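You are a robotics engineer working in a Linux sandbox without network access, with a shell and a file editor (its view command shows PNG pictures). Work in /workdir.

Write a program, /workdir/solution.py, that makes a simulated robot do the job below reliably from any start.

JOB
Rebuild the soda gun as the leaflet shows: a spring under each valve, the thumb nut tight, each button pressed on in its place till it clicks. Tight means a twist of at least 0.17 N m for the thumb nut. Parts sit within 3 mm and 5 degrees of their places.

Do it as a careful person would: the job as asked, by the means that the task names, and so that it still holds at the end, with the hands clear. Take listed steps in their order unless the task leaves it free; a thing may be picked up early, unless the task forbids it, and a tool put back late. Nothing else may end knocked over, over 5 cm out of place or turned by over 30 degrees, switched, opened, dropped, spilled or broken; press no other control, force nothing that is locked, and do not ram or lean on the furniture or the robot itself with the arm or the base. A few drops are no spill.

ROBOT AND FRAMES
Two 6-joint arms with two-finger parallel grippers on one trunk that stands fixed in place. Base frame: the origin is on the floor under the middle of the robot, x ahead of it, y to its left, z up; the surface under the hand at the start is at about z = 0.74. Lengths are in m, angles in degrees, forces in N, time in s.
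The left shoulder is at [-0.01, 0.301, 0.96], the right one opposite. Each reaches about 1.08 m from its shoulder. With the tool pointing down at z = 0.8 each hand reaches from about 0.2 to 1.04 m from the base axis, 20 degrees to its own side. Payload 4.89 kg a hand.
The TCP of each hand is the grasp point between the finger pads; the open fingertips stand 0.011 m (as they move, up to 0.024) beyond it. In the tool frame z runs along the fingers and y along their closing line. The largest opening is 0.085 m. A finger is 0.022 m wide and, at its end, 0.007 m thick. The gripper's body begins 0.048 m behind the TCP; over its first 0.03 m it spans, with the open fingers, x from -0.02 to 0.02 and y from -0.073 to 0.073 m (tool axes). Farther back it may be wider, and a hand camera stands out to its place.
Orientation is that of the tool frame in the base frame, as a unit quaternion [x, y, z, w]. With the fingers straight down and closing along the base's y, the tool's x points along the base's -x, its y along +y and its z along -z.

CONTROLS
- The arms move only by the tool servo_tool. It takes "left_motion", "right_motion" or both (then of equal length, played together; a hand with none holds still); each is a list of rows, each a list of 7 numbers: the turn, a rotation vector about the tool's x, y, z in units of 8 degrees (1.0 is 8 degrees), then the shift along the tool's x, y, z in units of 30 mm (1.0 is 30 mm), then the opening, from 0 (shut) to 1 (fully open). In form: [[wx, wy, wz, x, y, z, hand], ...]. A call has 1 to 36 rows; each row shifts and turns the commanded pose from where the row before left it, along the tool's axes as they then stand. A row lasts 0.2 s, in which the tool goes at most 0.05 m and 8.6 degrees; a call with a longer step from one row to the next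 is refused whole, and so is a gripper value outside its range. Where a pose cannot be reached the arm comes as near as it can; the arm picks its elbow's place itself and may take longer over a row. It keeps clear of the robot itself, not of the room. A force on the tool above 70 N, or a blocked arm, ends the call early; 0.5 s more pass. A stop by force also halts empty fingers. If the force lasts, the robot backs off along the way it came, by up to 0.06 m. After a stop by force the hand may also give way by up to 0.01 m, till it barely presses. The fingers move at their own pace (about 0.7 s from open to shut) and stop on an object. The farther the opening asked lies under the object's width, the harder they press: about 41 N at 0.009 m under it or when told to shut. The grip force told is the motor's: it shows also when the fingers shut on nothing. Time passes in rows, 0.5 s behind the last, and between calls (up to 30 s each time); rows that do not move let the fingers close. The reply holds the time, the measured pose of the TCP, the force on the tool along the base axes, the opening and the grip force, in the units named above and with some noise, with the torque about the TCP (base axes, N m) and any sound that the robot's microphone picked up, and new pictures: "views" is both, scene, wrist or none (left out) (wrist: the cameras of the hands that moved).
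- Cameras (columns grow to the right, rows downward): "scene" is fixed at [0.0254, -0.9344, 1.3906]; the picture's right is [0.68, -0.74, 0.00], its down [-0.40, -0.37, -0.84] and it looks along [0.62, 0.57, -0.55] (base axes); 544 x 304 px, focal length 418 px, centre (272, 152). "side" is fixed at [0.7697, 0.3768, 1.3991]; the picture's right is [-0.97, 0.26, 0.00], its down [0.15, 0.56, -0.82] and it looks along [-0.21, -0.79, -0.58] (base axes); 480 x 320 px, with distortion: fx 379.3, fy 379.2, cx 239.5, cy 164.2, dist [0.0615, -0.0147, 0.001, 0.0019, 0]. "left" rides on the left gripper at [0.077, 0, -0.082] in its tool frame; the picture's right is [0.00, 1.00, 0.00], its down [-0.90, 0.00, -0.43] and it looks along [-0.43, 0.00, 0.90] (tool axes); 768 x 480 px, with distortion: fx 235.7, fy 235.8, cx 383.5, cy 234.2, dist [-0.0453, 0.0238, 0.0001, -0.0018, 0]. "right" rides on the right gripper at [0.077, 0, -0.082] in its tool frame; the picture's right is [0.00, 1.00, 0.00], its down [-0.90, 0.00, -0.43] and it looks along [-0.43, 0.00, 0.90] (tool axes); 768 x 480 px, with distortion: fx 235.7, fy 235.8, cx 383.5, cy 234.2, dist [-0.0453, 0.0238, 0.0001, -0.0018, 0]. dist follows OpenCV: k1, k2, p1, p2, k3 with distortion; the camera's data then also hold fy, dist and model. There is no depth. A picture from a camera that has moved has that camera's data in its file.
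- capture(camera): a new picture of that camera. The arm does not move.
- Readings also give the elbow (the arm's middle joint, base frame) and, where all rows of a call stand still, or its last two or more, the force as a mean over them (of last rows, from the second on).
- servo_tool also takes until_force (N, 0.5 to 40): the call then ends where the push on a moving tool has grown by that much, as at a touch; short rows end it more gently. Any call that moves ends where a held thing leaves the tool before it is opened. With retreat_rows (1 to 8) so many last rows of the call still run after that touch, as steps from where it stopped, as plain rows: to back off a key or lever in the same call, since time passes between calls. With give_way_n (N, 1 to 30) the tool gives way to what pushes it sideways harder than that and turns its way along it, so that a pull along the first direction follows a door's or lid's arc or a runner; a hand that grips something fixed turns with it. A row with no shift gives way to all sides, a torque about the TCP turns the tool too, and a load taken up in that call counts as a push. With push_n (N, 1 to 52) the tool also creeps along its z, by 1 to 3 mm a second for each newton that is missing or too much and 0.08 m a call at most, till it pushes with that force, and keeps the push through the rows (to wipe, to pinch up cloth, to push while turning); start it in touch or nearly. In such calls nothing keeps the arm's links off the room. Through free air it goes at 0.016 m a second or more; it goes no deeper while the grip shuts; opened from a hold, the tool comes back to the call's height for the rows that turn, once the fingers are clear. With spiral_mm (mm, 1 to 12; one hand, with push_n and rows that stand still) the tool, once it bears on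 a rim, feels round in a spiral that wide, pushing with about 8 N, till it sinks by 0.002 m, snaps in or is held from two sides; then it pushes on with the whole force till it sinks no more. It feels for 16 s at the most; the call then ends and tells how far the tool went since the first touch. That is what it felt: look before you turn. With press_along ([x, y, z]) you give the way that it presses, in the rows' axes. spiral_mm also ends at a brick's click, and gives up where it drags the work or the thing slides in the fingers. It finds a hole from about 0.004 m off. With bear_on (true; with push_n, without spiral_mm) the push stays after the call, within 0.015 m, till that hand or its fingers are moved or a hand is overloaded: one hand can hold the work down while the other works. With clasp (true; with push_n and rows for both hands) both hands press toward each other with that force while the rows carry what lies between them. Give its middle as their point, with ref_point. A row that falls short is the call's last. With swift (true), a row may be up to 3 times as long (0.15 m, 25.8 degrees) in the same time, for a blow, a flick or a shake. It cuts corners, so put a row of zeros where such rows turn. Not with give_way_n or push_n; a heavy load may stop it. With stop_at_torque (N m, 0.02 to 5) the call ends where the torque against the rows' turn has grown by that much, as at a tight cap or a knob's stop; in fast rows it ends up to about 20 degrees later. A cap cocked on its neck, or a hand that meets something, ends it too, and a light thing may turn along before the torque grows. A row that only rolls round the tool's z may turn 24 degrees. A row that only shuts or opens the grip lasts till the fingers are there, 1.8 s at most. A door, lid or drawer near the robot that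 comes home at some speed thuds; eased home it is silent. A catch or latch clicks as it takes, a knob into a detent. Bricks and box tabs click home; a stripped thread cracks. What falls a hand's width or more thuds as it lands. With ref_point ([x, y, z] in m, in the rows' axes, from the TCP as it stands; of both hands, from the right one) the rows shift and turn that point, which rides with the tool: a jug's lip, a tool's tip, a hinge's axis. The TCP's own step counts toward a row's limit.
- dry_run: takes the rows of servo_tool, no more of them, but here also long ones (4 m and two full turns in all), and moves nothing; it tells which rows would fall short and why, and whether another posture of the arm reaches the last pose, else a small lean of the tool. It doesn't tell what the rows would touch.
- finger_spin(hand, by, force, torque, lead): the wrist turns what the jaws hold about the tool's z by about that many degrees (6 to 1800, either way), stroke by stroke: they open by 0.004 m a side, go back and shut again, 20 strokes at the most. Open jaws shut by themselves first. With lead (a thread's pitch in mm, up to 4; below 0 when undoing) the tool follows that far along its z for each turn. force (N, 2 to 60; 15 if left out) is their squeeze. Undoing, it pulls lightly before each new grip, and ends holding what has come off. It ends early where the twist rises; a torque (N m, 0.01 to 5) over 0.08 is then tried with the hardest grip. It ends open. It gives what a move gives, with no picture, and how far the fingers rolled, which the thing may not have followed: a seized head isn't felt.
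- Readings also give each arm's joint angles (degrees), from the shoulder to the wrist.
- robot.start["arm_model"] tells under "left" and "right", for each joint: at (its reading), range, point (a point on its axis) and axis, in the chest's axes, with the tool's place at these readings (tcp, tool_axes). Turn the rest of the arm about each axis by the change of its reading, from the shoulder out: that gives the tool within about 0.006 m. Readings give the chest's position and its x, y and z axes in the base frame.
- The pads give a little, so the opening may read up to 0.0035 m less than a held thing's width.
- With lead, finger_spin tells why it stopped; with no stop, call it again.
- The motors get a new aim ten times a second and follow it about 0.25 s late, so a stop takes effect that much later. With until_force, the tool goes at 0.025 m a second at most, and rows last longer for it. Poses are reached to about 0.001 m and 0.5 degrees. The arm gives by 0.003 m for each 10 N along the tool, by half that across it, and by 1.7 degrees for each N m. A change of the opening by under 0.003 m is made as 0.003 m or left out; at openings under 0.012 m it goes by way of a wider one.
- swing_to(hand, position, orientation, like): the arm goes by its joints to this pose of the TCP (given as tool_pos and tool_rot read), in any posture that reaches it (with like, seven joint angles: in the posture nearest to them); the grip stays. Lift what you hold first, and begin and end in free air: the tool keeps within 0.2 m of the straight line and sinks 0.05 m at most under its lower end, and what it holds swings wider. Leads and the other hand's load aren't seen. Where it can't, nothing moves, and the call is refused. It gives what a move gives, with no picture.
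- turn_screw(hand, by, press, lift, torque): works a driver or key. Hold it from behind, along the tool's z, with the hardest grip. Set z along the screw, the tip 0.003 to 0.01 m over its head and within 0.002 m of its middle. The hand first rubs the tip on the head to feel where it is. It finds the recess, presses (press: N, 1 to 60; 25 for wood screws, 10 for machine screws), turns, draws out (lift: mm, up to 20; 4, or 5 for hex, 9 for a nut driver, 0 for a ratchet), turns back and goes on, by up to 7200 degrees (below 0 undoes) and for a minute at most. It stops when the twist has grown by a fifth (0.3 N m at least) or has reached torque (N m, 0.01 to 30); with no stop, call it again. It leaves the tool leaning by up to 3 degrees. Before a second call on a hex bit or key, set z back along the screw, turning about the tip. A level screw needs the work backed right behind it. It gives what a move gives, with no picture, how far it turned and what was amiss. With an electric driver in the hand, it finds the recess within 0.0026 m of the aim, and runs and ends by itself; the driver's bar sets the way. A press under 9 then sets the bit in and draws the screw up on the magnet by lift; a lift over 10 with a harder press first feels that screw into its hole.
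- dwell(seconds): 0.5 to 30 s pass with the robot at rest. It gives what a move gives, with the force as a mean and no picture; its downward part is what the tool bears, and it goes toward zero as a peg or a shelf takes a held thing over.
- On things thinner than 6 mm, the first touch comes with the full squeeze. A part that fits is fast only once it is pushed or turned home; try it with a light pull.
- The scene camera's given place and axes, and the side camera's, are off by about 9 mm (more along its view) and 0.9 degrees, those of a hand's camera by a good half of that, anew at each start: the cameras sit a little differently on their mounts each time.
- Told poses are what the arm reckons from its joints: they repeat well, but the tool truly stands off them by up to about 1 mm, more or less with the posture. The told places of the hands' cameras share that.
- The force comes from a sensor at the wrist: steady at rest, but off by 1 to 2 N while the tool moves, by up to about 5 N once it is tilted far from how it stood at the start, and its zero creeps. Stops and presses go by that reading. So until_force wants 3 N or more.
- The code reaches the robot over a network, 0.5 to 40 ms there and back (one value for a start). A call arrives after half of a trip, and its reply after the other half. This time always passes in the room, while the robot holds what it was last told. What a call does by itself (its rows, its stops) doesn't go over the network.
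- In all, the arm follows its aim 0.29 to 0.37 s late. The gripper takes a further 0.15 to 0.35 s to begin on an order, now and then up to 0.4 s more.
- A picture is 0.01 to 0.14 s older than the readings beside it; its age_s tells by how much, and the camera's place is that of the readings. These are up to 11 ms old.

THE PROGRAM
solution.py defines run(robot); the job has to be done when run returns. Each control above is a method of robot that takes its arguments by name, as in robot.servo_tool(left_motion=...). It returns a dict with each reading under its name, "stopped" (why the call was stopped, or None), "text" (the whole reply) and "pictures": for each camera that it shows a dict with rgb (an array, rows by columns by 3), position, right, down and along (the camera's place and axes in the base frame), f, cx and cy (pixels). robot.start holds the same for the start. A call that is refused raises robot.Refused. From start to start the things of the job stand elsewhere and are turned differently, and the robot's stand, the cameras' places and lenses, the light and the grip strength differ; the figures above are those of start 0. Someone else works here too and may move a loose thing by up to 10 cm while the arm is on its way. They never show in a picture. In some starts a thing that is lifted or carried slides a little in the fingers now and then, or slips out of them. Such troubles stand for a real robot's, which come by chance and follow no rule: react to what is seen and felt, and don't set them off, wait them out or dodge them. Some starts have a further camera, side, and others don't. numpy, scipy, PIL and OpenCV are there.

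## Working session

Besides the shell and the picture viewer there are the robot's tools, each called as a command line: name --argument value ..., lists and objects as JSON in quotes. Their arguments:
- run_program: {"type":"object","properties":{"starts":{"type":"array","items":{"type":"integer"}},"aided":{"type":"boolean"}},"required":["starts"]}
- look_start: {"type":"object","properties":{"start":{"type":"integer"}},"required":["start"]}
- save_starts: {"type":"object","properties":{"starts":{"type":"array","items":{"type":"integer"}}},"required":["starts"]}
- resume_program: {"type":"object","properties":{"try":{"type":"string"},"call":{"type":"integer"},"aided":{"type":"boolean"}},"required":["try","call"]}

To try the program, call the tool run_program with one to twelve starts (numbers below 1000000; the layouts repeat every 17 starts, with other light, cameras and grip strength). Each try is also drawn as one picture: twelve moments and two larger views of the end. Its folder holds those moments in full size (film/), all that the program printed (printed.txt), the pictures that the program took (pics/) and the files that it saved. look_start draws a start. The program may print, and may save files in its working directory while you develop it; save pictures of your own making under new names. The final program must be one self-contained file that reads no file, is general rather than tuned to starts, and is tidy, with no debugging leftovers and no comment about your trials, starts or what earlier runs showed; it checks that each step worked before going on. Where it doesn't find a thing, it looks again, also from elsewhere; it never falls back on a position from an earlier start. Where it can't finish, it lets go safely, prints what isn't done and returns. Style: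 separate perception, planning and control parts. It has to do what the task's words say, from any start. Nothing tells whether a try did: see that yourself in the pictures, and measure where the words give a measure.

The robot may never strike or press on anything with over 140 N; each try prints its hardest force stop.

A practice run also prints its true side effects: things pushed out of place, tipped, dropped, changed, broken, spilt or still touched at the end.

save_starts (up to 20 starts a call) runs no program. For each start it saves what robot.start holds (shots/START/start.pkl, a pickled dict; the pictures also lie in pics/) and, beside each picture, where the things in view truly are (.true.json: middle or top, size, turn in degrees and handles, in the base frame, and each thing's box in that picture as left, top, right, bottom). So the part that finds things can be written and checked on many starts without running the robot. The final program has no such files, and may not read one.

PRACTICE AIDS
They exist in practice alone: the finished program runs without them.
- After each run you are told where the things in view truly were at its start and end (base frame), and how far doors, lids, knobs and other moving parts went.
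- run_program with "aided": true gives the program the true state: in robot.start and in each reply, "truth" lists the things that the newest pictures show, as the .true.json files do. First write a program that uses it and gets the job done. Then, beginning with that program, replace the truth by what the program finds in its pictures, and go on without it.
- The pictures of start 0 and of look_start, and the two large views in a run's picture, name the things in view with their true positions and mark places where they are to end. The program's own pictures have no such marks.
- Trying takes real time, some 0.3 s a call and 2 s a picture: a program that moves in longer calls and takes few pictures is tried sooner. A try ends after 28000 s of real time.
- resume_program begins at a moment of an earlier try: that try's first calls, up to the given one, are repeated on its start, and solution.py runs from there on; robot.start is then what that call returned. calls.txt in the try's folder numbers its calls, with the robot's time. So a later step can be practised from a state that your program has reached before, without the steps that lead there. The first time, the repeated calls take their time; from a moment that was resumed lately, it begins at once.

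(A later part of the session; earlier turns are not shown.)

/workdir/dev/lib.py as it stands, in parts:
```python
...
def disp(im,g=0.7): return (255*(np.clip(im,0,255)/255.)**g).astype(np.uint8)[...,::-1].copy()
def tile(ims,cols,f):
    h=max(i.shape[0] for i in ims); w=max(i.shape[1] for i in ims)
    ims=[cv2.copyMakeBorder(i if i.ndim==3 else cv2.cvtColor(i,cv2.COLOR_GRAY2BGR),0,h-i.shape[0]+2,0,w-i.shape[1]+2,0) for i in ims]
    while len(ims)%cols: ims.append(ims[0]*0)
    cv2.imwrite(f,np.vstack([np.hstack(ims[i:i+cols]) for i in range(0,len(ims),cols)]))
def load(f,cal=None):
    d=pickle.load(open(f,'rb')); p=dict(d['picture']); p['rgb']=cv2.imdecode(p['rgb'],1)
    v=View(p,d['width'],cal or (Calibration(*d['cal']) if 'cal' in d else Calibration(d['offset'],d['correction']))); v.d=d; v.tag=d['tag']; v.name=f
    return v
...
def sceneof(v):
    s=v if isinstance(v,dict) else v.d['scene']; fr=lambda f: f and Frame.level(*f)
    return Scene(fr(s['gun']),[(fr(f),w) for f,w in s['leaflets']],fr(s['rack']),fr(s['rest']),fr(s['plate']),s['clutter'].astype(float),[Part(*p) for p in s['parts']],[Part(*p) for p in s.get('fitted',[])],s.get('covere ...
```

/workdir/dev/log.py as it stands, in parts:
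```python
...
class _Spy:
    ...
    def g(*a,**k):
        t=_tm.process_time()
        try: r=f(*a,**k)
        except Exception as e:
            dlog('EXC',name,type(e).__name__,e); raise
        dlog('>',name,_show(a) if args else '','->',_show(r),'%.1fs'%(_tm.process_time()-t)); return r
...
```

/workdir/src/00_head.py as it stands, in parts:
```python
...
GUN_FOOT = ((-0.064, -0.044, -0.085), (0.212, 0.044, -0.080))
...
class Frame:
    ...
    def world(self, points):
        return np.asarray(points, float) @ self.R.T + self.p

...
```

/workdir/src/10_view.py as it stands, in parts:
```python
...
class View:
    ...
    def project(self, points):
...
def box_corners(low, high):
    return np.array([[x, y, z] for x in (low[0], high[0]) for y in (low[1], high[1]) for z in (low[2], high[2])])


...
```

```bash
cd /workdir && sed -n 260,520p src/40_job.py; cat dev/log.py dev/lib.py dev/y4.py dev/y6.py
```

```text
            raise Unfinished("there is no room to set a part down")
        self.travel(there.pose.moved(UP * 0.03))
        self.arm.probe(there.pose.moved(-UP * 0.002))
        self.let_go(there.slack)
        self.arm.shift(there.hover.p - there.pose.p)
        if isinstance(held, Part):
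            self.scene.note(part)
        else:
            self.scene.plate = Frame(there.pose.R @ held.R, there.pose.world(held.p))


class Assembler:
    """The steps of the leaflet."""

    def __init__(self, robot):
        self.hands = Handler(robot)
        self.arm = self.hands.arm
        self.todo = list(STEPS)
        self.tries = Counter()

    scene = property(lambda self: self.hands.scene)
    gun = property(lambda self: self.hands.scene.gun)

    def work(self):
        self.hands.explore()
        while self.todo:
            step = name, bore = self.todo[0]
            self.tries[step] += 1
            if self.tries[step] > 12:
                raise Unfinished(f"the {name} would not go in place")
            try:
                self.recover()
                if step in self.todo and self.fit(name, bore):
                    self.todo.remove(step)
                    if name in ("spring", "spool") and name not in dict(self.todo):
                        self.check_bores(name)
                        if name in dict(self.todo):
                            self.search_gun(name)
                if not self.hands.held:
                    self.check_buttons()
            except Setback:
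                self.arm.back_off()

    # ---- checking and recovering ----
    def look_at_gun(self):
        self.arm.opening = PLATE_WIDTH
        return self.hands.look_at(self.gun.world([0.01, 0.0, 0.0]), self.gun.yaw, 0.045)

    def check_bores(self, name):
        """See which bores hold a spring, or a spool, with more looks at surprises, and put the steps right."""
        view = self.look_at_gun()
        empty = []
        for k, bore in enumerate(BORES):
            holds = bore_holds(view, self.gun, bore, name)
            if holds == ((name, k) in self.todo):
                looks = (self.hands.look_at(self.gun.world(bore), spin, slant=8) for spin in (-90, 0, 90))
                holds = any(bore_holds(look, self.gun, bore, name) for look in looks)
            if not holds:
                empty.append((name, k))
        self.todo = empty + [step for step in self.todo if step[0] != name]
        if name == "spool":
            self.scene.fitted = [self.seated(name, bore) for k, bore in enumerate(BORES) if (name, k) not in empty]

    def check_buttons(self):
        """Press the fitted buttons once more if a catch was heard to let go, and put the steps right."""
        for _ in range(4):
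            if not self.arm.popped:
                return
            self.arm.popped = False
            for bore, name in enumerate(BUTTONS):
                if (name, bore) not in self.todo and not self.check_button(name, bore):
                    self.todo.insert(0, (name, bore))
        raise Unfinished("a button keeps coming off its stem")

    def check_button(self, name, bore):
        """See and feel whether a button is on its stem, and press it hard; if it is astray, note where."""
        scene, button = self.scene, self.seated(name, BORES[bore])
        scene.fitted = [part for part in scene.fitted if part.name != name]
        seen = self.look_for(name)
        if seen and not self.stands_at(seen, BORES[bore]):
            scene.note(seen)
        elif self.press_button(bore, force=33.0):
            scene.fitted.append(button)
        return button in scene.fitted

    def seated(self, name, place):
        """A part as it stands when it is fitted at a place of the gun."""
        part = Part(name, self.gun.world(place), score=1.0)
        return part.resting(self.gun.p[2] + (STEM_TOP - part.length if name == "spool" else PLATE_SEAT), UP)

    def stands_at(self, part, place):
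        return part.upright and np.linalg.norm((self.gun.local(part.centre) - place)[:2]) < 0.004

    def recover(self):
        """Deal with what a failed try has left: a thing still in the hand, or one that fell."""
        hands, held, step = self.hands, self.hands.held, self.todo[0]
        if held is None:
            return
        if self.arm.holding:
            self.rise()
            return hands.put_away()
        hands.held = None
        self.arm.back_off()
        if np.linalg.norm((self.arm.pose.p - self.gun.p)[:2]) > 0.2:
            return
        name = held.name if isinstance(held, Part) else "plate"
        if name == step[0] and name in BUTTONS:
            if self.check_button(*step):
                self.todo.remove(step)
            return
        if name == step[0] and name in ("spring", "spool"):
            self.check_bores(name)
        self.search_gun(name)

    def look_for(self, name):
        """The part of some name that is on top of the gun and not in a bore, or None."""
        views = [self.look_at_gun()] + self.hands.look_round(self.gun.world([0.01, 0.0, 0.0]), self.gun.yaw + 45, 0.03)
        return spot_on_gun(views, self.scene, name)

    def search_gun(self, name):
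        """Note a thing that fell, if it has come to rest on top of the gun."""
        if name == "plate":
            self.scene.plate = find_plate([self.look_at_gun()], [], (self.gun.p[2] + STEM_TOP, self.gun.p[2]))
        elif loose := self.look_for(name):
            self.scene.note(loose)

    # ---- fitting ----
    def fit(self, name, bore):
        """One step; False if it has to be tried again."""
        if name == "plate":
            return self.hands.fetch_plate() and self.fit_plate()
        self.hands.fetch(name)
        if name == "nut":
            return self.fit_nut()
        return self.fit_button(name, bore) if name in BUTTONS else self.fit_valve_part(name, bore)

    def rise(self):
        self.arm.rise_to(self.gun.p[2] + 0.075)

    def contact_pose(self, place):
        """The pose in which the held thing's foot, or the plate's underside, is at a place of the gun."""
        held, point = self.hands.held, self.gun.world(place)
        if isinstance(held, Part):
            foot, spin, step = held.along(0.0), self.gun.yaw, 180
        else:
            foot, step = held.world(-UP * PLATE_THICKNESS), 360
            spin = self.gun.yaw - bearing(Pose(np.zeros(3)).R @ held.R[:, 0])
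        spin = reachable_spin(point + UP * 0.06, spin, step, self.arm.pose.spin)
        return Pose(point - Pose(np.zeros(3), spin).world(foot), spin)

    def hover(self, place):
        self.hands.travel(self.contact_pose([*place[:2], GUN_FITTINGS[1][2] + 0.012]))

    def enter(self, place, depth, least, spiral=4):
        """Lower the held thing by up to `depth` past its first contact at a place; True if it went the `least` way.

        If it stays on the rim, the hand feels round for the way in, up to `spiral` millimetres away.
        """
        self.hover(place)
        contact = self.contact_pose(place)
        self.arm.probe(contact.moved(-UP * depth), slow=depth + 0.005)
        if spiral and contact.p[2] - self.arm.position[2] < least:
            self.arm.feel_for_hole(spiral)
        return contact.p[2] - self.arm.position[2] >= least

    def touch(self, place):
        """Set the shut fingertips on what stands at a place of the gun; returns its height over the top face."""
        self.arm.opening = 0.0
        point = self.gun.world(place)
        spin = reachable_spin(point + UP * 0.06, self.gun.yaw, 90, self.arm.pose.spin)
        self.hands.travel(Pose(point + UP * (fingertip(0.0) + 0.045), spin))
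        self.arm.grip(0.0)
        self.arm.probe(Pose(point + UP * (fingertip(0.0) + 0.014), spin), slow=0.016)
        return self.arm.position[2] - fingertip(0.0) - self.gun.p[2]

    def fit_valve_part(self, name, bore):
        depth, least = (0.0065, 0.004) if name == "spring" else (0.0155, 0.006)
        if not self.enter(BORES[bore], depth, least, spiral=5):
            return False
        self.hands.let_go(0.008)
        self.rise()
        if name == "spool":
            self.scene.fitted.append(self.seated(name, BORES[bore]))
        return True

    def fit_plate(self):
        hands, place = self.hands, UP * STEM_TOP
        self.hover(place)
        view = self.arm.look()
        if seen := refit_plate(view, Frame(view.tool.R @ hands.held.R, view.tool.world(hands.held.p))):
            hands.held = Frame(view.tool.R.T @ seen.R, view.tool.local(seen.p))
        if not self.enter(place, 0.018, 0.006):
            return False
        hands.let_go(0.012)
        self.rise()
        self.scene.covered = True
        return True

    def fit_nut(self):
        if not self.enter(STUD + UP * STUD_HEIGHT, 2 * NUT_ENTRY, 0.003, spiral=5):
            return False
        self.hands.held = None
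        tight = any(self.arm.screw(1800, torque) for torque in (0.28, 0.28, 0.28, 0.23, 0.2))
        self.rise()
        height = self.touch(STUD)
        self.rise()
        if tight and abs(height - NUT_TOP) < 0.003:
            self.scene.fitted.append(self.seated("nut", STUD))
            return True
        if seen := self.look_for("nut"):
            if self.stands_at(seen, STUD):
                raise Unfinished("the thumb nut does not come tight on the plate")
            self.scene.note(seen)
        return False

    def fit_button(self, name, bore):
        """Set a button on its stem and press it from above; pressed in the grip, it would take the fingers too deep.

        The stem gives way under a feeling hand, so a button that misses it is rather grasped anew.
        """
        clicks, spiral = self.arm.clicks, 3 if self.tries[name, bore] > 3 else 0
        if not self.enter(BORES[bore] + UP * STEM_TOP, 0.012, 0.005, spiral) and self.arm.clicks == clicks:
            return False
        self.hands.let_go(0.005)
        self.rise()
        self.press_button(bore, force=20.0)
        if self.arm.clicks == clicks:
            return self.check_button(name, bore)
        self.scene.fitted.append(self.seated(name, BORES[bore]))
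        return True

    def press_button(self, bore, force):
        """Press on a stem with the shut fingertips; True if there is a click, or a button as low as a fitted one."""
        clicks, height = self.arm.clicks, self.touch(BORES[bore])
        if height > BUTTON_TOP - 0.003:
            self.arm.probe(self.arm.pose.moved(-UP * 0.018), slow=0.018, force=force, step=0.001)
        self.rise()
        return self.arm.clicks > clicks or abs(height - BUTTON_TOP) < 0.003

    def leave(self):
        """Set down what is still held and take the hand away from the work."""
        with suppress(Unfinished, Setback, self.hands.robot.Refused):
            if self.arm.holding:
                self.recover()
        with suppress(Setback, self.hands.robot.Refused):
            self.hands.held = None
            self.arm.grip(min(self.arm.width + 0.008, MAX_OPENING))
            self.arm.rise_to(TABLE_Z + 0.17)
            if self.scene:
                self.hands.travel(Pose([self.gun.p[0] - 0.2, self.gun.p[1], TABLE_Z + 0.26]))


def run(robot):
    assembler = Assembler(robot)
    try:
        assembler.work()
    except (Unfinished, Setback, robot.Refused) as reason:
        left = ", ".join(f"{name} button" if name in BUTTONS else name if bore is None else f"{name} {bore + 1}"
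                         for name, bore in assembler.todo)
        print(f"Stopped: {reason}. Not done: {left}.")
    assembler.leave()

# ---- dev logging ----
import pickle as _pk, time as _tm, sys as _sys, traceback as _tb
np.set_printoptions(precision=4,suppress=True,linewidth=220)
_logf=open('log.txt','a'); _print=print
def dlog(*a): _print(*a,file=_logf,flush=True)
def print(*a): dlog(*a); _print(*a)
LIMIT=[2200,7]
class _Spy:
    def __init__(s,robot):
        s.r=robot; s.start=robot.start; s.Refused=robot.Refused; s.n=0; s.last=robot.start; s.tag=''; s.truth=None
    def __getattr__(s,name):
        f=getattr(s.r,name)
        def call(**kw):
            if s.last['clock']>LIMIT[0] or _A and _A[0].hands.surveys>LIMIT[1]: raise RuntimeError('dev limit')
            rep=f(**kw); s.n+=1; s.truth=rep.get('truth')
            if 'right_tool_pos' in rep:
                s.last=rep
                o={k:v for k,v in kw.items() if 'motion' not in k and k not in('like','orientation','hand','position')}
                dlog('  #%d %s%s %s t%.1f p%s F%s w%.4f f%.0f'%(s.n,name[:5],len(kw.get('right_motion',[])) or '',o or '',rep['clock'],rep['right_tool_pos'],rep['right_wrist_force'],rep['right_width'],rep['right_finger_force']),
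                  {k:v for k,v in rep.items() if v is not None and k not in('text','pictures','clock','truth','chest position','chest axes') and not k.startswith(('left','right','stopped in'))} or '')
                first=rep['text'].split('\n')[0]
                if not first.startswith('clock') and not rep['stopped']: dlog('     TEXT',first[:400])
            return rep
        return call
_look=Arm.look
def _logged(self,*a,**k):
    v=_look(self,*a,**k); r=self.robot
    f=_sys._getframe(1); tag=f.f_code.co_name
    while tag in('look_at','look_and_centre','look_round','<listcomp>','look_at_gun','g'): f=f.f_back; tag=f.f_code.co_name
    if tag=='inspect': p=f.f_locals['part']; tag+=' %s %.4f %.4f %.4f'%(p.name,*p.centre)
    dlog('  #%d look %s'%(r.n,tag))
    pic=dict(v.picture); pic['rgb']=cv2.imencode('.png',np.asarray(pic['rgb'],np.uint8))[1]
    _pk.dump(dict(picture=pic,width=v.opening,cal=(self.calibration.offset,self.calibration.mount,self.calibration.white),tag=tag,truth=r.truth,reading={k:x for k,x in r.last.items() if k not in('pictures','text')},pose=(self.pose.p,self.pose.spin,self.pose.pitch),scene=_dump_scene()),open('v%04d.pkl'%r.n,'wb'))
    return v
Arm.look=_logged
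_A=[]
def _dump_scene():
    s=_A and _A[0].hands.scene
    if not s: return None
    fr=lambda f: f and (f.p,f.yaw)
    return dict(gun=fr(s.gun),leaflets=[(fr(f),w) for f,w in s.leaflets],rack=fr(s.rack),rest=fr(s.rest),plate=fr(s.plate),clutter=s.clutter.astype(np.float32),parts=[(p.name,p.centre,p.axis,p.score) for p in s.parts],fitted=[(p.name,p.centre,p.axis,p.score) for p in s.fitted],covered=s.covered)
def _show(x):
    if isinstance(x,Part): return '%s%s%s %.2f'%(x.name,x.centre,'' if x.upright else ' axis%s'%x.axis.round(2),x.score)
    if isinstance(x,Grasp): return 'Grasp(%s w%.3f turn%.0f)'%(_show(x.pose),x.width,x.turn)
    if isinstance(x,Pose): return '%s s%.0f p%.0f'%(x.p,x.spin,x.pitch)
    if isinstance(x,Frame): return '%s y%.1f'%(x.p,x.yaw)
    if isinstance(x,(tuple,list)): return '('+', '.join(_show(y) for y in x[:8])+')'
    if isinstance(x,float): return '%.4f'%x
    if isinstance(x,np.ndarray) and x.size>8 or isinstance(x,(View,Scene,Handler,Assembler,Arm)): return '.'
    return str(x)
def _trace(owner,name,args=True):
    f=globals()[name] if owner is None else getattr(owner,name)
    def g(*a,**k):
        t=_tm.process_time()
        try: r=f(*a,**k)
        except Exception as e:
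            dlog('EXC',name,type(e).__name__,e); raise
        dlog('>',name,_show(a) if args else '','->',_show(r),'%.1fs'%(_tm.process_time()-t)); return r
    if owner is None: globals()[name]=g
    else: setattr(owner,name,g)
for _n in('inspect','pick','fetch_plate','put_away','make_room','survey'): _trace(Handler,_n)
for _n in ['fit','enter','touch','press_button','check_bores','search_gun','check_button']: _trace(Assembler,_n,_n in('fit','search_gun'))
for _n in('spot_on_gun','bore_signs','plan_grasp','plan_plate_grasp','find_plate','refit_plate','calibrate','find_rack','find_leaflets'): _trace(None,_n,False)
_hover=Assembler.hover
def _hover2(self,place):
    _hover(self,place); h=self.hands.held
    if isinstance(h,Part):
        self.arm.look(); _pk.dump((h.name,h.centre,h.axis),open('h%04d.pkl'%self.arm.robot.n,'wb'))
Assembler.hover=_hover2
_init=Assembler.__init__
def _init2(self,robot): _init(self,robot); _A.append(self)
Assembler.__init__=_init2
_run=run
def run(robot):
    spy=_Spy(robot); t=_tm.time()
    try: _run(spy)
    except Exception: print(_tb.format_exc()[-900:])
    dlog('END calls %d clock %.0f real %.0f cpu %.0f'%(spy.n,spy.last['clock'],_tm.time()-t,_tm.process_time()))
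import glob,os,sys,pickle,json
exec(''.join(open(f).read() for f in sorted(glob.glob('/workdir/src/[0-9]*.py'))))
np.set_printoptions(precision=4,suppress=True,linewidth=200)
def startview(s,side='right'):
    d=pickle.load(open(f'/workdir/shots/{s}/start.pkl','rb'))
    return View(d['pictures'][side],0.085,Calibration())
def truth(s):
    th={}
    for f in glob.glob(f'/workdir/shots/{s%17}/pics/*.true.json'):
        for t in json.load(open(f))['things']: th[(t['name'],tuple(t['centre']))]=t
    return [th[k] for k in sorted(th)]
def disp(im,g=0.7): return (255*(np.clip(im,0,255)/255.)**g).astype(np.uint8)[...,::-1].copy()
def tile(ims,cols,f):
    h=max(i.shape[0] for i in ims); w=max(i.shape[1] for i in ims)
    ims=[cv2.copyMakeBorder(i if i.ndim==3 else cv2.cvtColor(i,cv2.COLOR_GRAY2BGR),0,h-i.shape[0]+2,0,w-i.shape[1]+2,0) for i in ims]
    while len(ims)%cols: ims.append(ims[0]*0)
    cv2.imwrite(f,np.vstack([np.hstack(ims[i:i+cols]) for i in range(0,len(ims),cols)]))
def load(f,cal=None):
    d=pickle.load(open(f,'rb')); p=dict(d['picture']); p['rgb']=cv2.imdecode(p['rgb'],1)
    v=View(p,d['width'],cal or (Calibration(*d['cal']) if 'cal' in d else Calibration(d['offset'],d['correction']))); v.d=d; v.tag=d['tag']; v.name=f
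    return v
def views(run,tag='',**k):
    out=[]
    for f in sorted(glob.glob(f'/workdir/runs/{run}/v[0-9]*.pkl')):
        if pickle.load(open(f,'rb'))['tag'].startswith(tag): out.append(load(f,**k))
    return out
def crop(v,p,half=50,scale=3,g=0.7):
    u=np.round(v.project(np.array(p,float))).astype(int); im=cv2.copyMakeBorder(disp(v.rgb,g),400,400,400,400,0)
    u=np.clip(u,-300,[1060,780])+400
    return cv2.resize(im[u[1]-half:u[1]+half,u[0]-half:u[0]+half][::-1,::-1],None,fx=scale,fy=scale,interpolation=cv2.INTER_CUBIC)
RUNS=sorted(r for r in os.listdir('/workdir/runs') if r.startswith(('013','014')))
def calviews(run,tag):
    off,c,gp,gy=pickle.load(open(f'/workdir/runs/{run}/cal2.pkl','rb'))
    cal=Calibration(off,c); gun=Frame.level(gp,gy)
    cal.white=white_balance(views(run,'cal',cal=cal)[:1],gun)
    return views(run,tag,cal=cal),gun
def runtruth(run):
    out=[]
    for f in sorted(glob.glob(f'/workdir/runs/{run}/v[0-9]*.pkl')):
        for t in pickle.load(open(f,'rb')).get('truth') or []:
            if not any(o['name']==t['name'] and np.linalg.norm(np.array(o['centre'])-t['centre'])<0.006 for o in out): out.append(t)
    return out
def runscene(run):
    lf,rk,pl=pickle.load(open(f'/workdir/runs/{run}/scene.pkl','rb'))
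    return [(Frame.level(p,y),w) for p,y,w in lf],Frame.level(*rk),Frame.level(*pl)
NAME={'valve spring':'spring','valve spool':'spool','thumb nut':'nut'}
def tname(t): return NAME.get(t['name'],t['name'].split()[0])
def sceneof(v):
    s=v if isinstance(v,dict) else v.d['scene']; fr=lambda f: f and Frame.level(*f)
    return Scene(fr(s['gun']),[(fr(f),w) for f,w in s['leaflets']],fr(s['rack']),fr(s['rest']),fr(s['plate']),s['clutter'].astype(float),[Part(*p) for p in s['parts']],[Part(*p) for p in s.get('fitted',[])],s.get('covered',False))
exec(open('/workdir/dev/lib.py').read())
vs=views('031_start5102'); P=np.array([0.719,-0.375,0.754]); ims=[]
vs=[v for v in vs if int(v.name[-8:-4])>111]
c=[]
for v in vs:
    u=v.project(P); d=np.linalg.norm(v.camera.p-P)
    if 20<u[0]<748 and 20<u[1]<460 and (P-v.camera.p)@v.camera.R[:,2]>0 and v.d['scene']: c.append((d,v))
c.sort(key=lambda e:e[0]); g=sceneof(vs[-1]).gun; print(g.local(P))
for d,v in c[:24]:
    im=crop(v,P,40,4); cv2.putText(im,v.name[-8:-4]+' %s'%(g.local(v.camera.p)*1000).round(),(2,14),0,0.5,(0,255,0)); ims.append(im)
tile(ims,6,'/tmp/a.png')
exec(open('/workdir/dev/lib.py').read())
ims=[]
for f in ['5104/v0493','5104/v0190','5107/v0139','5115/v0078','5100/v0443','5104/v0094']:
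    v=load('/workdir/runs/031_start%s.pkl'%f); g=sceneof(v).gun
    X,Z=np.meshgrid(np.arange(-0.07,0.23,0.0003),np.arange(0.02,-0.11,-0.0003))
    im=disp(v.sample(g.world(np.dstack([X,0*X,Z])),v.rgb),0.55)
    for x in np.arange(-0.06,0.23,0.02):
        c=int((x+0.07)/0.0003); cv2.line(im,(c,0),(c,8),(0,255,0)); cv2.putText(im,'%d'%round(x*1000),(c-10,22),0,0.4,(0,255,0))
        for z in np.arange(0,-0.1,-0.01): cv2.circle(im,(c,int((0.02-z)/0.0003)),1,(0,0,255),-1)
    cv2.putText(im,str((g.local(v.camera.p)*1000).round()),(5,425),0,0.5,(0,255,255))
    ims.append(im)
tile(ims,2,'/tmp/a.png')
```

```bash
cd /workdir && python3 dev/y6.py && cp /tmp/a.png /tmp/side.png && python3 dev/y4.py && ls runs/031_start5102 | head -30; grep -n "survey\|inspect\|pick\|Stopped" runs/031_start5102/log.txt | grep -v "look " | tail -50
```

```text
[ 0.2077 -0.022  -0.071 ]
calls.txt
film
film.png
h0069.pkl
h0088.pkl
h0099.pkl
h0134.pkl
h0146.pkl
log.txt
pics
printed.txt
solution.py
v0004.pkl
v0006.pkl
v0008.pkl
v0011.pkl
v0013.pkl
v0015.pkl
v0017.pkl
v0019.pkl
v0021.pkl
v0024.pkl
v0026.pkl
v0028.pkl
v0030.pkl
v0032.pkl
v0034.pkl
v0036.pkl
v0038.pkl
v0040.pkl
46:> survey (.) -> None 34.4s
59:> inspect (., spring[ 0.9302 -0.0732  0.746 ] axis[-0.36  0.93  0.  ] 0.62) -> spring[ 0.9327 -0.0695  0.748 ] 0.59 5.1s
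65:> pick (., spring[ 0.9327 -0.0695  0.748 ] 0.59) -> True 0.3s
74:> inspect (., spring[ 0.4535 -0.1733  0.748 ] 0.66) -> spring[ 0.4537 -0.1736  0.748 ] 0.64 1.2s
80:> pick (., spring[ 0.4537 -0.1736  0.748 ] 0.64) -> True 0.1s
98:> inspect (., spring[ 0.4606 -0.0073  0.748 ] 0.59) -> spring[ 0.4613 -0.0081  0.748 ] 0.53 4.4s
104:> pick (., spring[ 0.4613 -0.0081  0.748 ] 0.53) -> True 0.1s
114:> inspect (., spring[ 0.6564 -0.1793  0.748 ] 0.59) -> spring[ 0.6569 -0.1793  0.748 ] 0.68 1.4s
120:> pick (., spring[ 0.6569 -0.1793  0.748 ] 0.68) -> True 0.5s
132:> inspect (., spring[ 0.7132 -0.4836  0.748 ] 0.55) -> spring[ 0.7133 -0.4827  0.748 ] 0.69 1.2s
138:> pick (., spring[ 0.7133 -0.4827  0.748 ] 0.69) -> True 0.1s
168:> inspect (., spring[ 0.6882 -0.6134  0.746 ] axis[0.45 0.89 0.  ] 0.59) -> spring[ 0.6854 -0.6141  0.748 ] 0.75 1.1s
174:> pick (., spring[ 0.6854 -0.6141  0.748 ] 0.75) -> True 0.1s
185:> inspect (., spring[ 0.8588 -0.0661  0.748 ] 0.49) -> spring[ 0.8607 -0.0672  0.748 ] 0.74 0.8s
191:> pick (., spring[ 0.8607 -0.0672  0.748 ] 0.74) -> True 0.1s
230:> survey (.) -> None 18.8s
241:> inspect (., spring[ 0.7632 -0.1088  0.751 ] axis[ 1.   -0.05  0.  ] 0.46) -> None 4.7s
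253:> inspect (., spring[ 0.7768 -0.3718  0.751 ] axis[1. 0. 0.] 0.52) -> spring[ 0.7811 -0.3654  0.751 ] axis[0.98 0.21 0.  ] 0.44 6.4s
260:> pick (., spring[ 0.7811 -0.3654  0.751 ] axis[0.98 0.21 0.  ] 0.44) -> False 9.4s
293:> survey (.) -> None 24.5s
296:> inspect (., spring[ 0.7842 -0.241   0.753 ] 0.50) -> None 2.0s
308:> inspect (., spring[ 0.7053 -0.1193  0.751 ] axis[0.17 0.98 0.  ] 0.57) -> None 5.6s
328:> survey (.) -> None 18.6s
340:> inspect (., spring[ 0.7758 -0.3743  0.751 ] axis[ 1.   -0.05  0.  ] 0.61) -> spring[ 0.7812 -0.3663  0.751 ] axis[0.97 0.24 0.  ] 0.45 6.2s
347:> pick (., spring[ 0.7812 -0.3663  0.751 ] axis[0.97 0.24 0.  ] 0.45) -> False 10.2s
379:> survey (.) -> None 26.4s
392:> inspect (., spring[0.5527 0.1618 0.748 ] 0.50) -> None 6.1s
424:> survey (.) -> None 21.0s
427:> inspect (., spring[ 0.7848 -0.2501  0.748 ] 0.44) -> None 1.3s
448:> survey (.) -> None 16.6s
460:> inspect (., spring[ 0.6996 -0.1118  0.751 ] axis[ 0.98 -0.21  0.  ] 0.58) -> None 3.7s
471:> inspect (., spring[ 0.7758 -0.3743  0.751 ] axis[ 1.   -0.05  0.  ] 0.59) -> spring[ 0.781  -0.3655  0.751 ] axis[0.97 0.24 0.  ] 0.46 7.2s
478:> pick (., spring[ 0.781  -0.3655  0.751 ] axis[0.97 0.24 0.  ] 0.46) -> False 10.6s
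511:> survey (.) -> None 31.6s
512:EXC survey RuntimeError dev limit
517:  File "solution.py", line 1509, in survey
527:    if s.last['clock']>LIMIT[0] or _A and _A[0].hands.surveys>LIMIT[1]: raise RuntimeError('dev limit')
```

View /tmp/side.png

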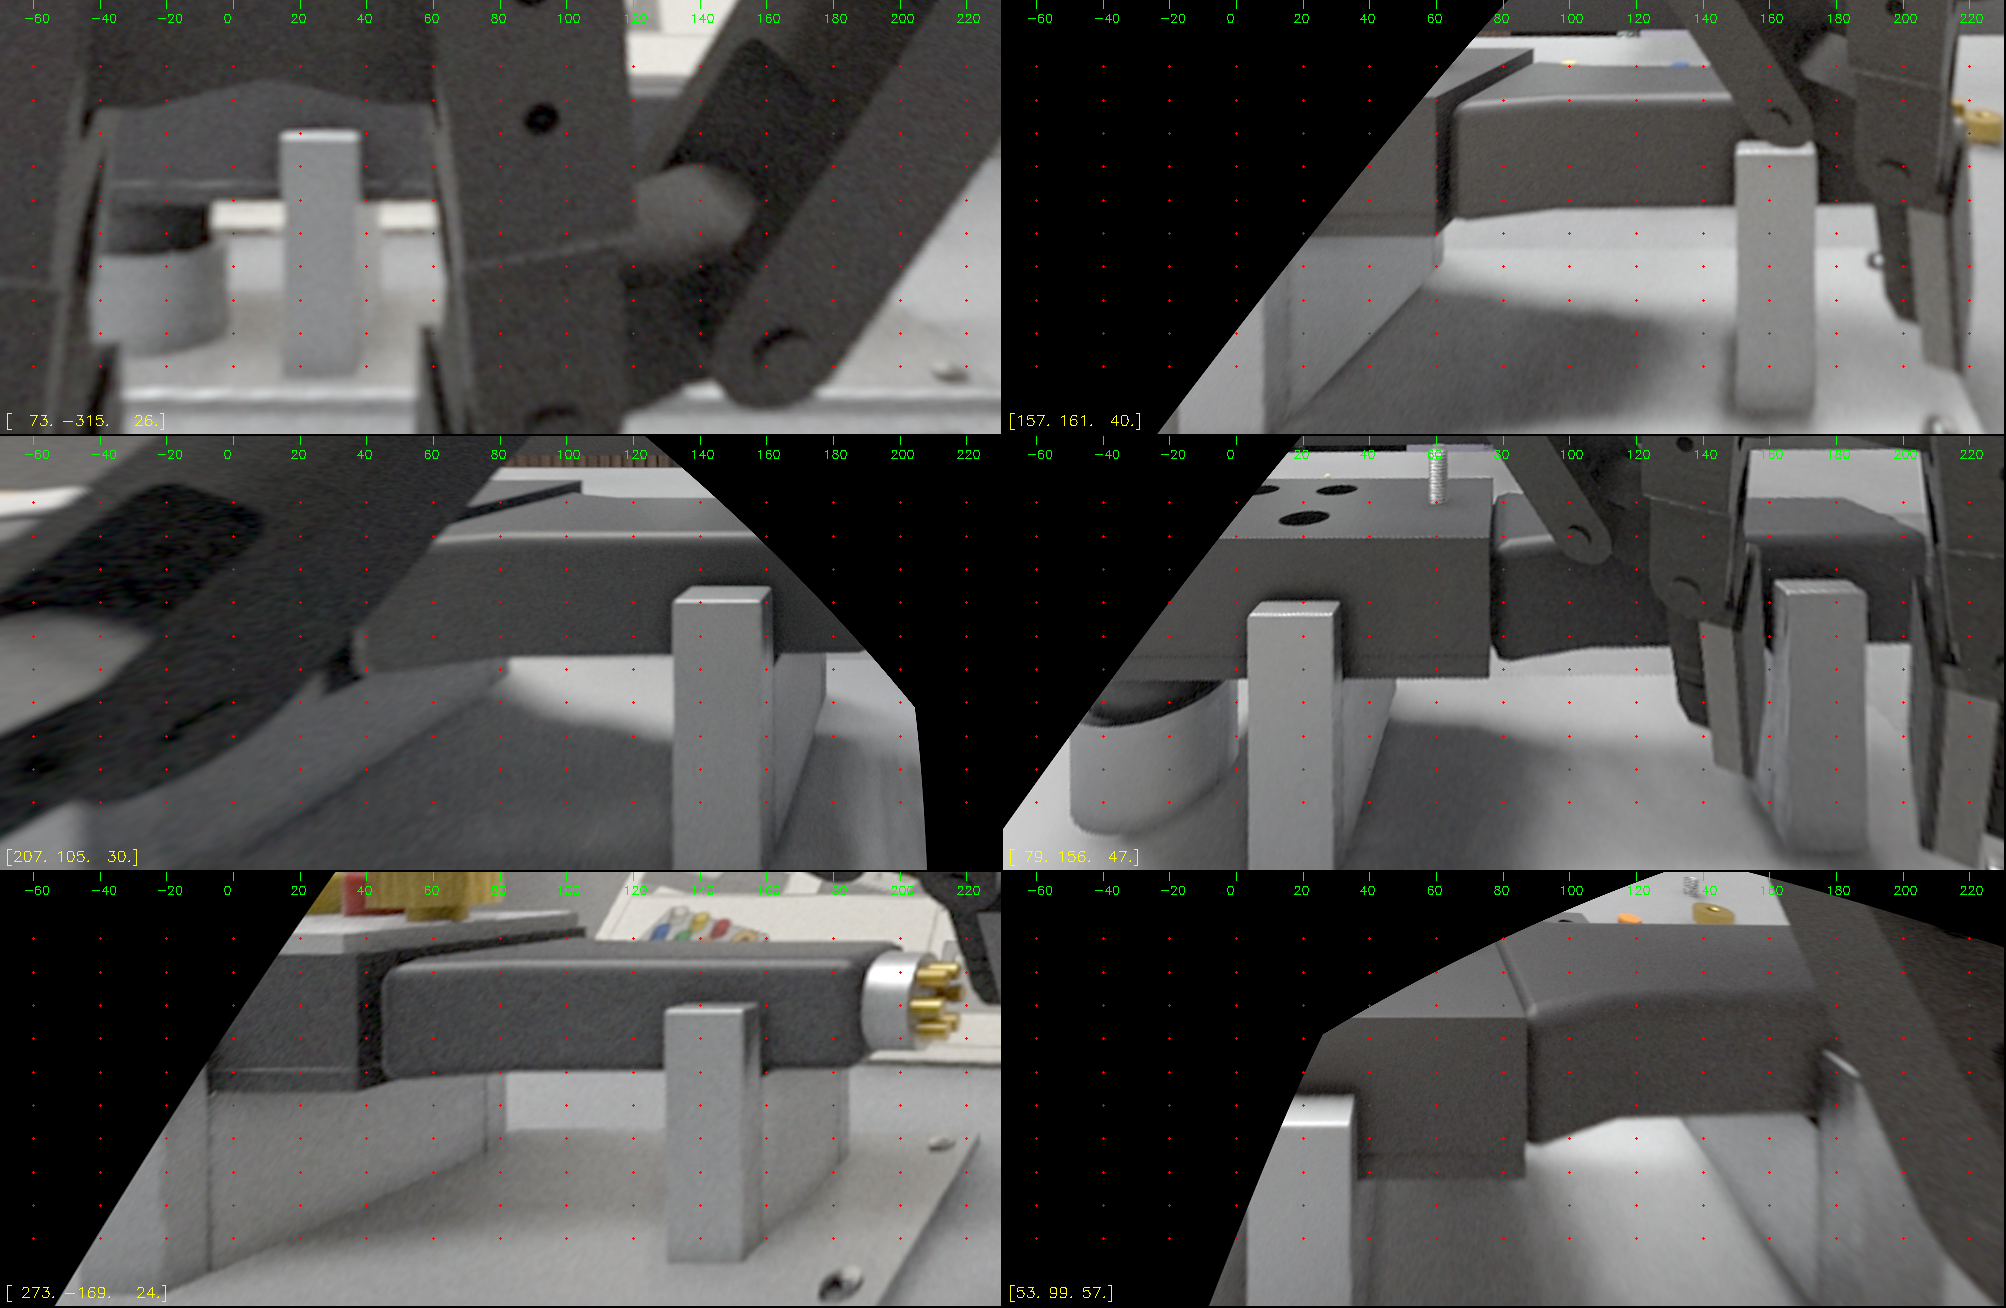

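View /tmp/a.png

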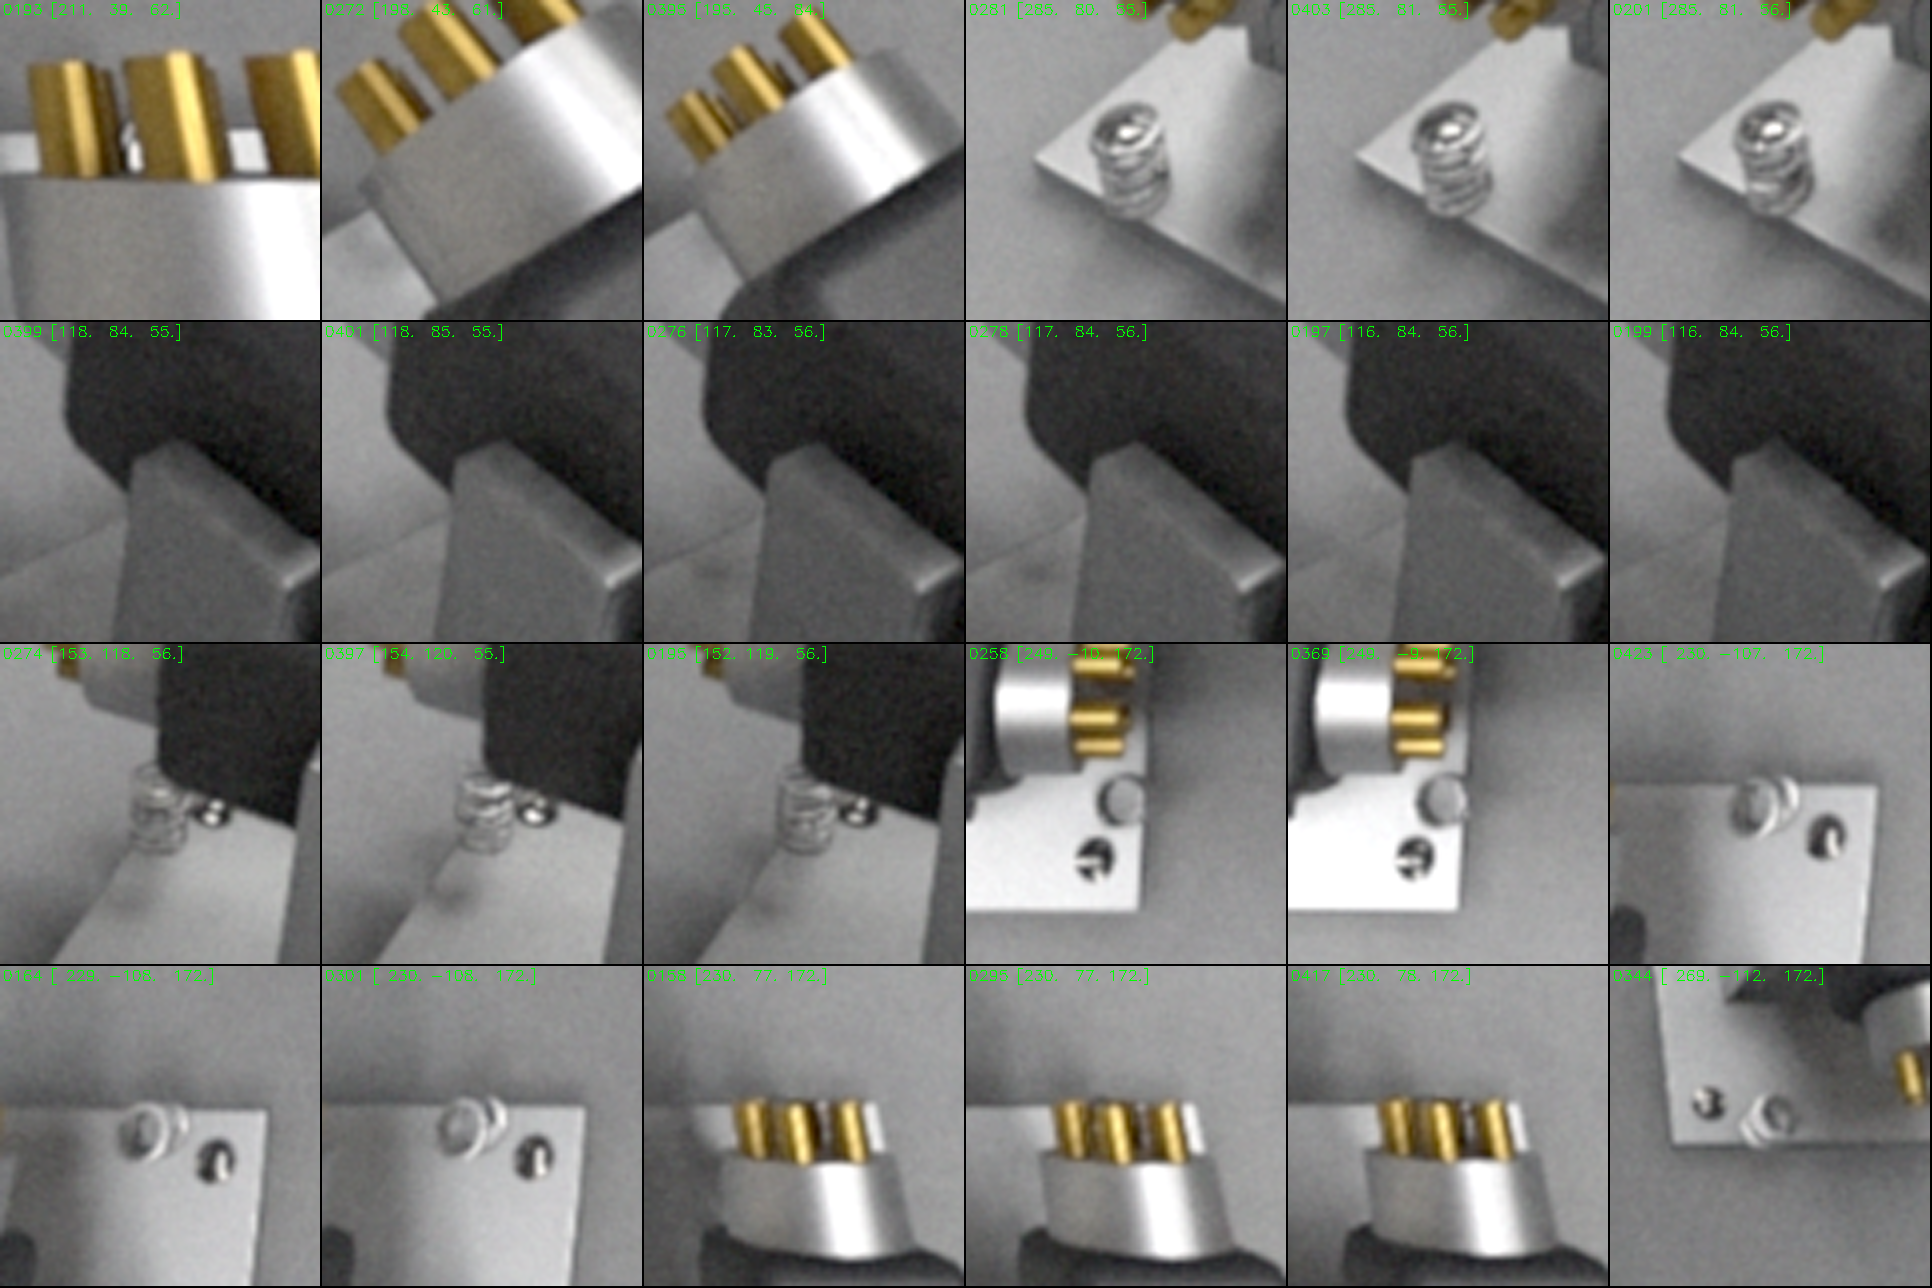

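```bash
cd /workdir && cp -r src /tmp/src_031 && cat > dev/z1.py <<'E'
exec(open('/workdir/dev/lib.py').read())
B=[((-0.045, -0.030, -0.036), (0.078, 0.030, 0.0)),
   ((-0.044, -0.021, -0.085), (0.0, 0.021, -0.036)),
   ((0.078, -0.024, -0.036), (0.194, 0.024, 0.0)),
   ((0.194, -0.016, -0.034), (0.214, 0.016, -0.002)),
   ((0.018, -0.038, -0.085), (0.042, 0.038, -0.008)),
   ((0.150, -0.029, -0.085), (0.178, 0.029, -0.008)),GUN_FOOT]
ims=[]
for f in ['5104/v0493','5104/v0190','5107/v0139','5115/v0078','5100/v0443','5102/v0281','5102/v0258','5102/v0164','5102/v0274']:
    v=load('/workdir/runs/031_start%s.pkl'%f); g=sceneof(v).gun
    c=v.project(g.world(box_corners((-0.064,-0.044,-0.085),(0.214,0.044,0)))); lo=c.min(0).clip(0,[767,479]); hi=c.max(0).clip(0,[767,479])
    s=min(640/(hi-lo+20)[0],440/(hi-lo+20)[1]); o=lo-10
    im=cv2.warpAffine(disp(v.rgb,0.55),np.float32([[s,0,-o[0]*s],[0,s,-o[1]*s]]),(640,440),flags=cv2.INTER_CUBIC)
    for k,b in enumerate(B):
        C=box_corners(*b)
        for i in range(8):
            for j in (1,2,4):
                if not i&j:
                    L=(v.project(g.world(np.linspace(C[i],C[i|j],12)))-o)*s
                    cv2.polylines(im,[np.round(L*16).astype(np.int32)],False,[(0,255,0),(255,0,255),(0,200,255),(255,255,0),(0,0,255),(0,0,255),(255,100,0)][k],1,cv2.LINE_AA,4)
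    ims.append(im[::-1,::-1].copy())
tile(ims,3,'/tmp/a.png')
E
python3 dev/z1.py
```

```text
(no output)
```

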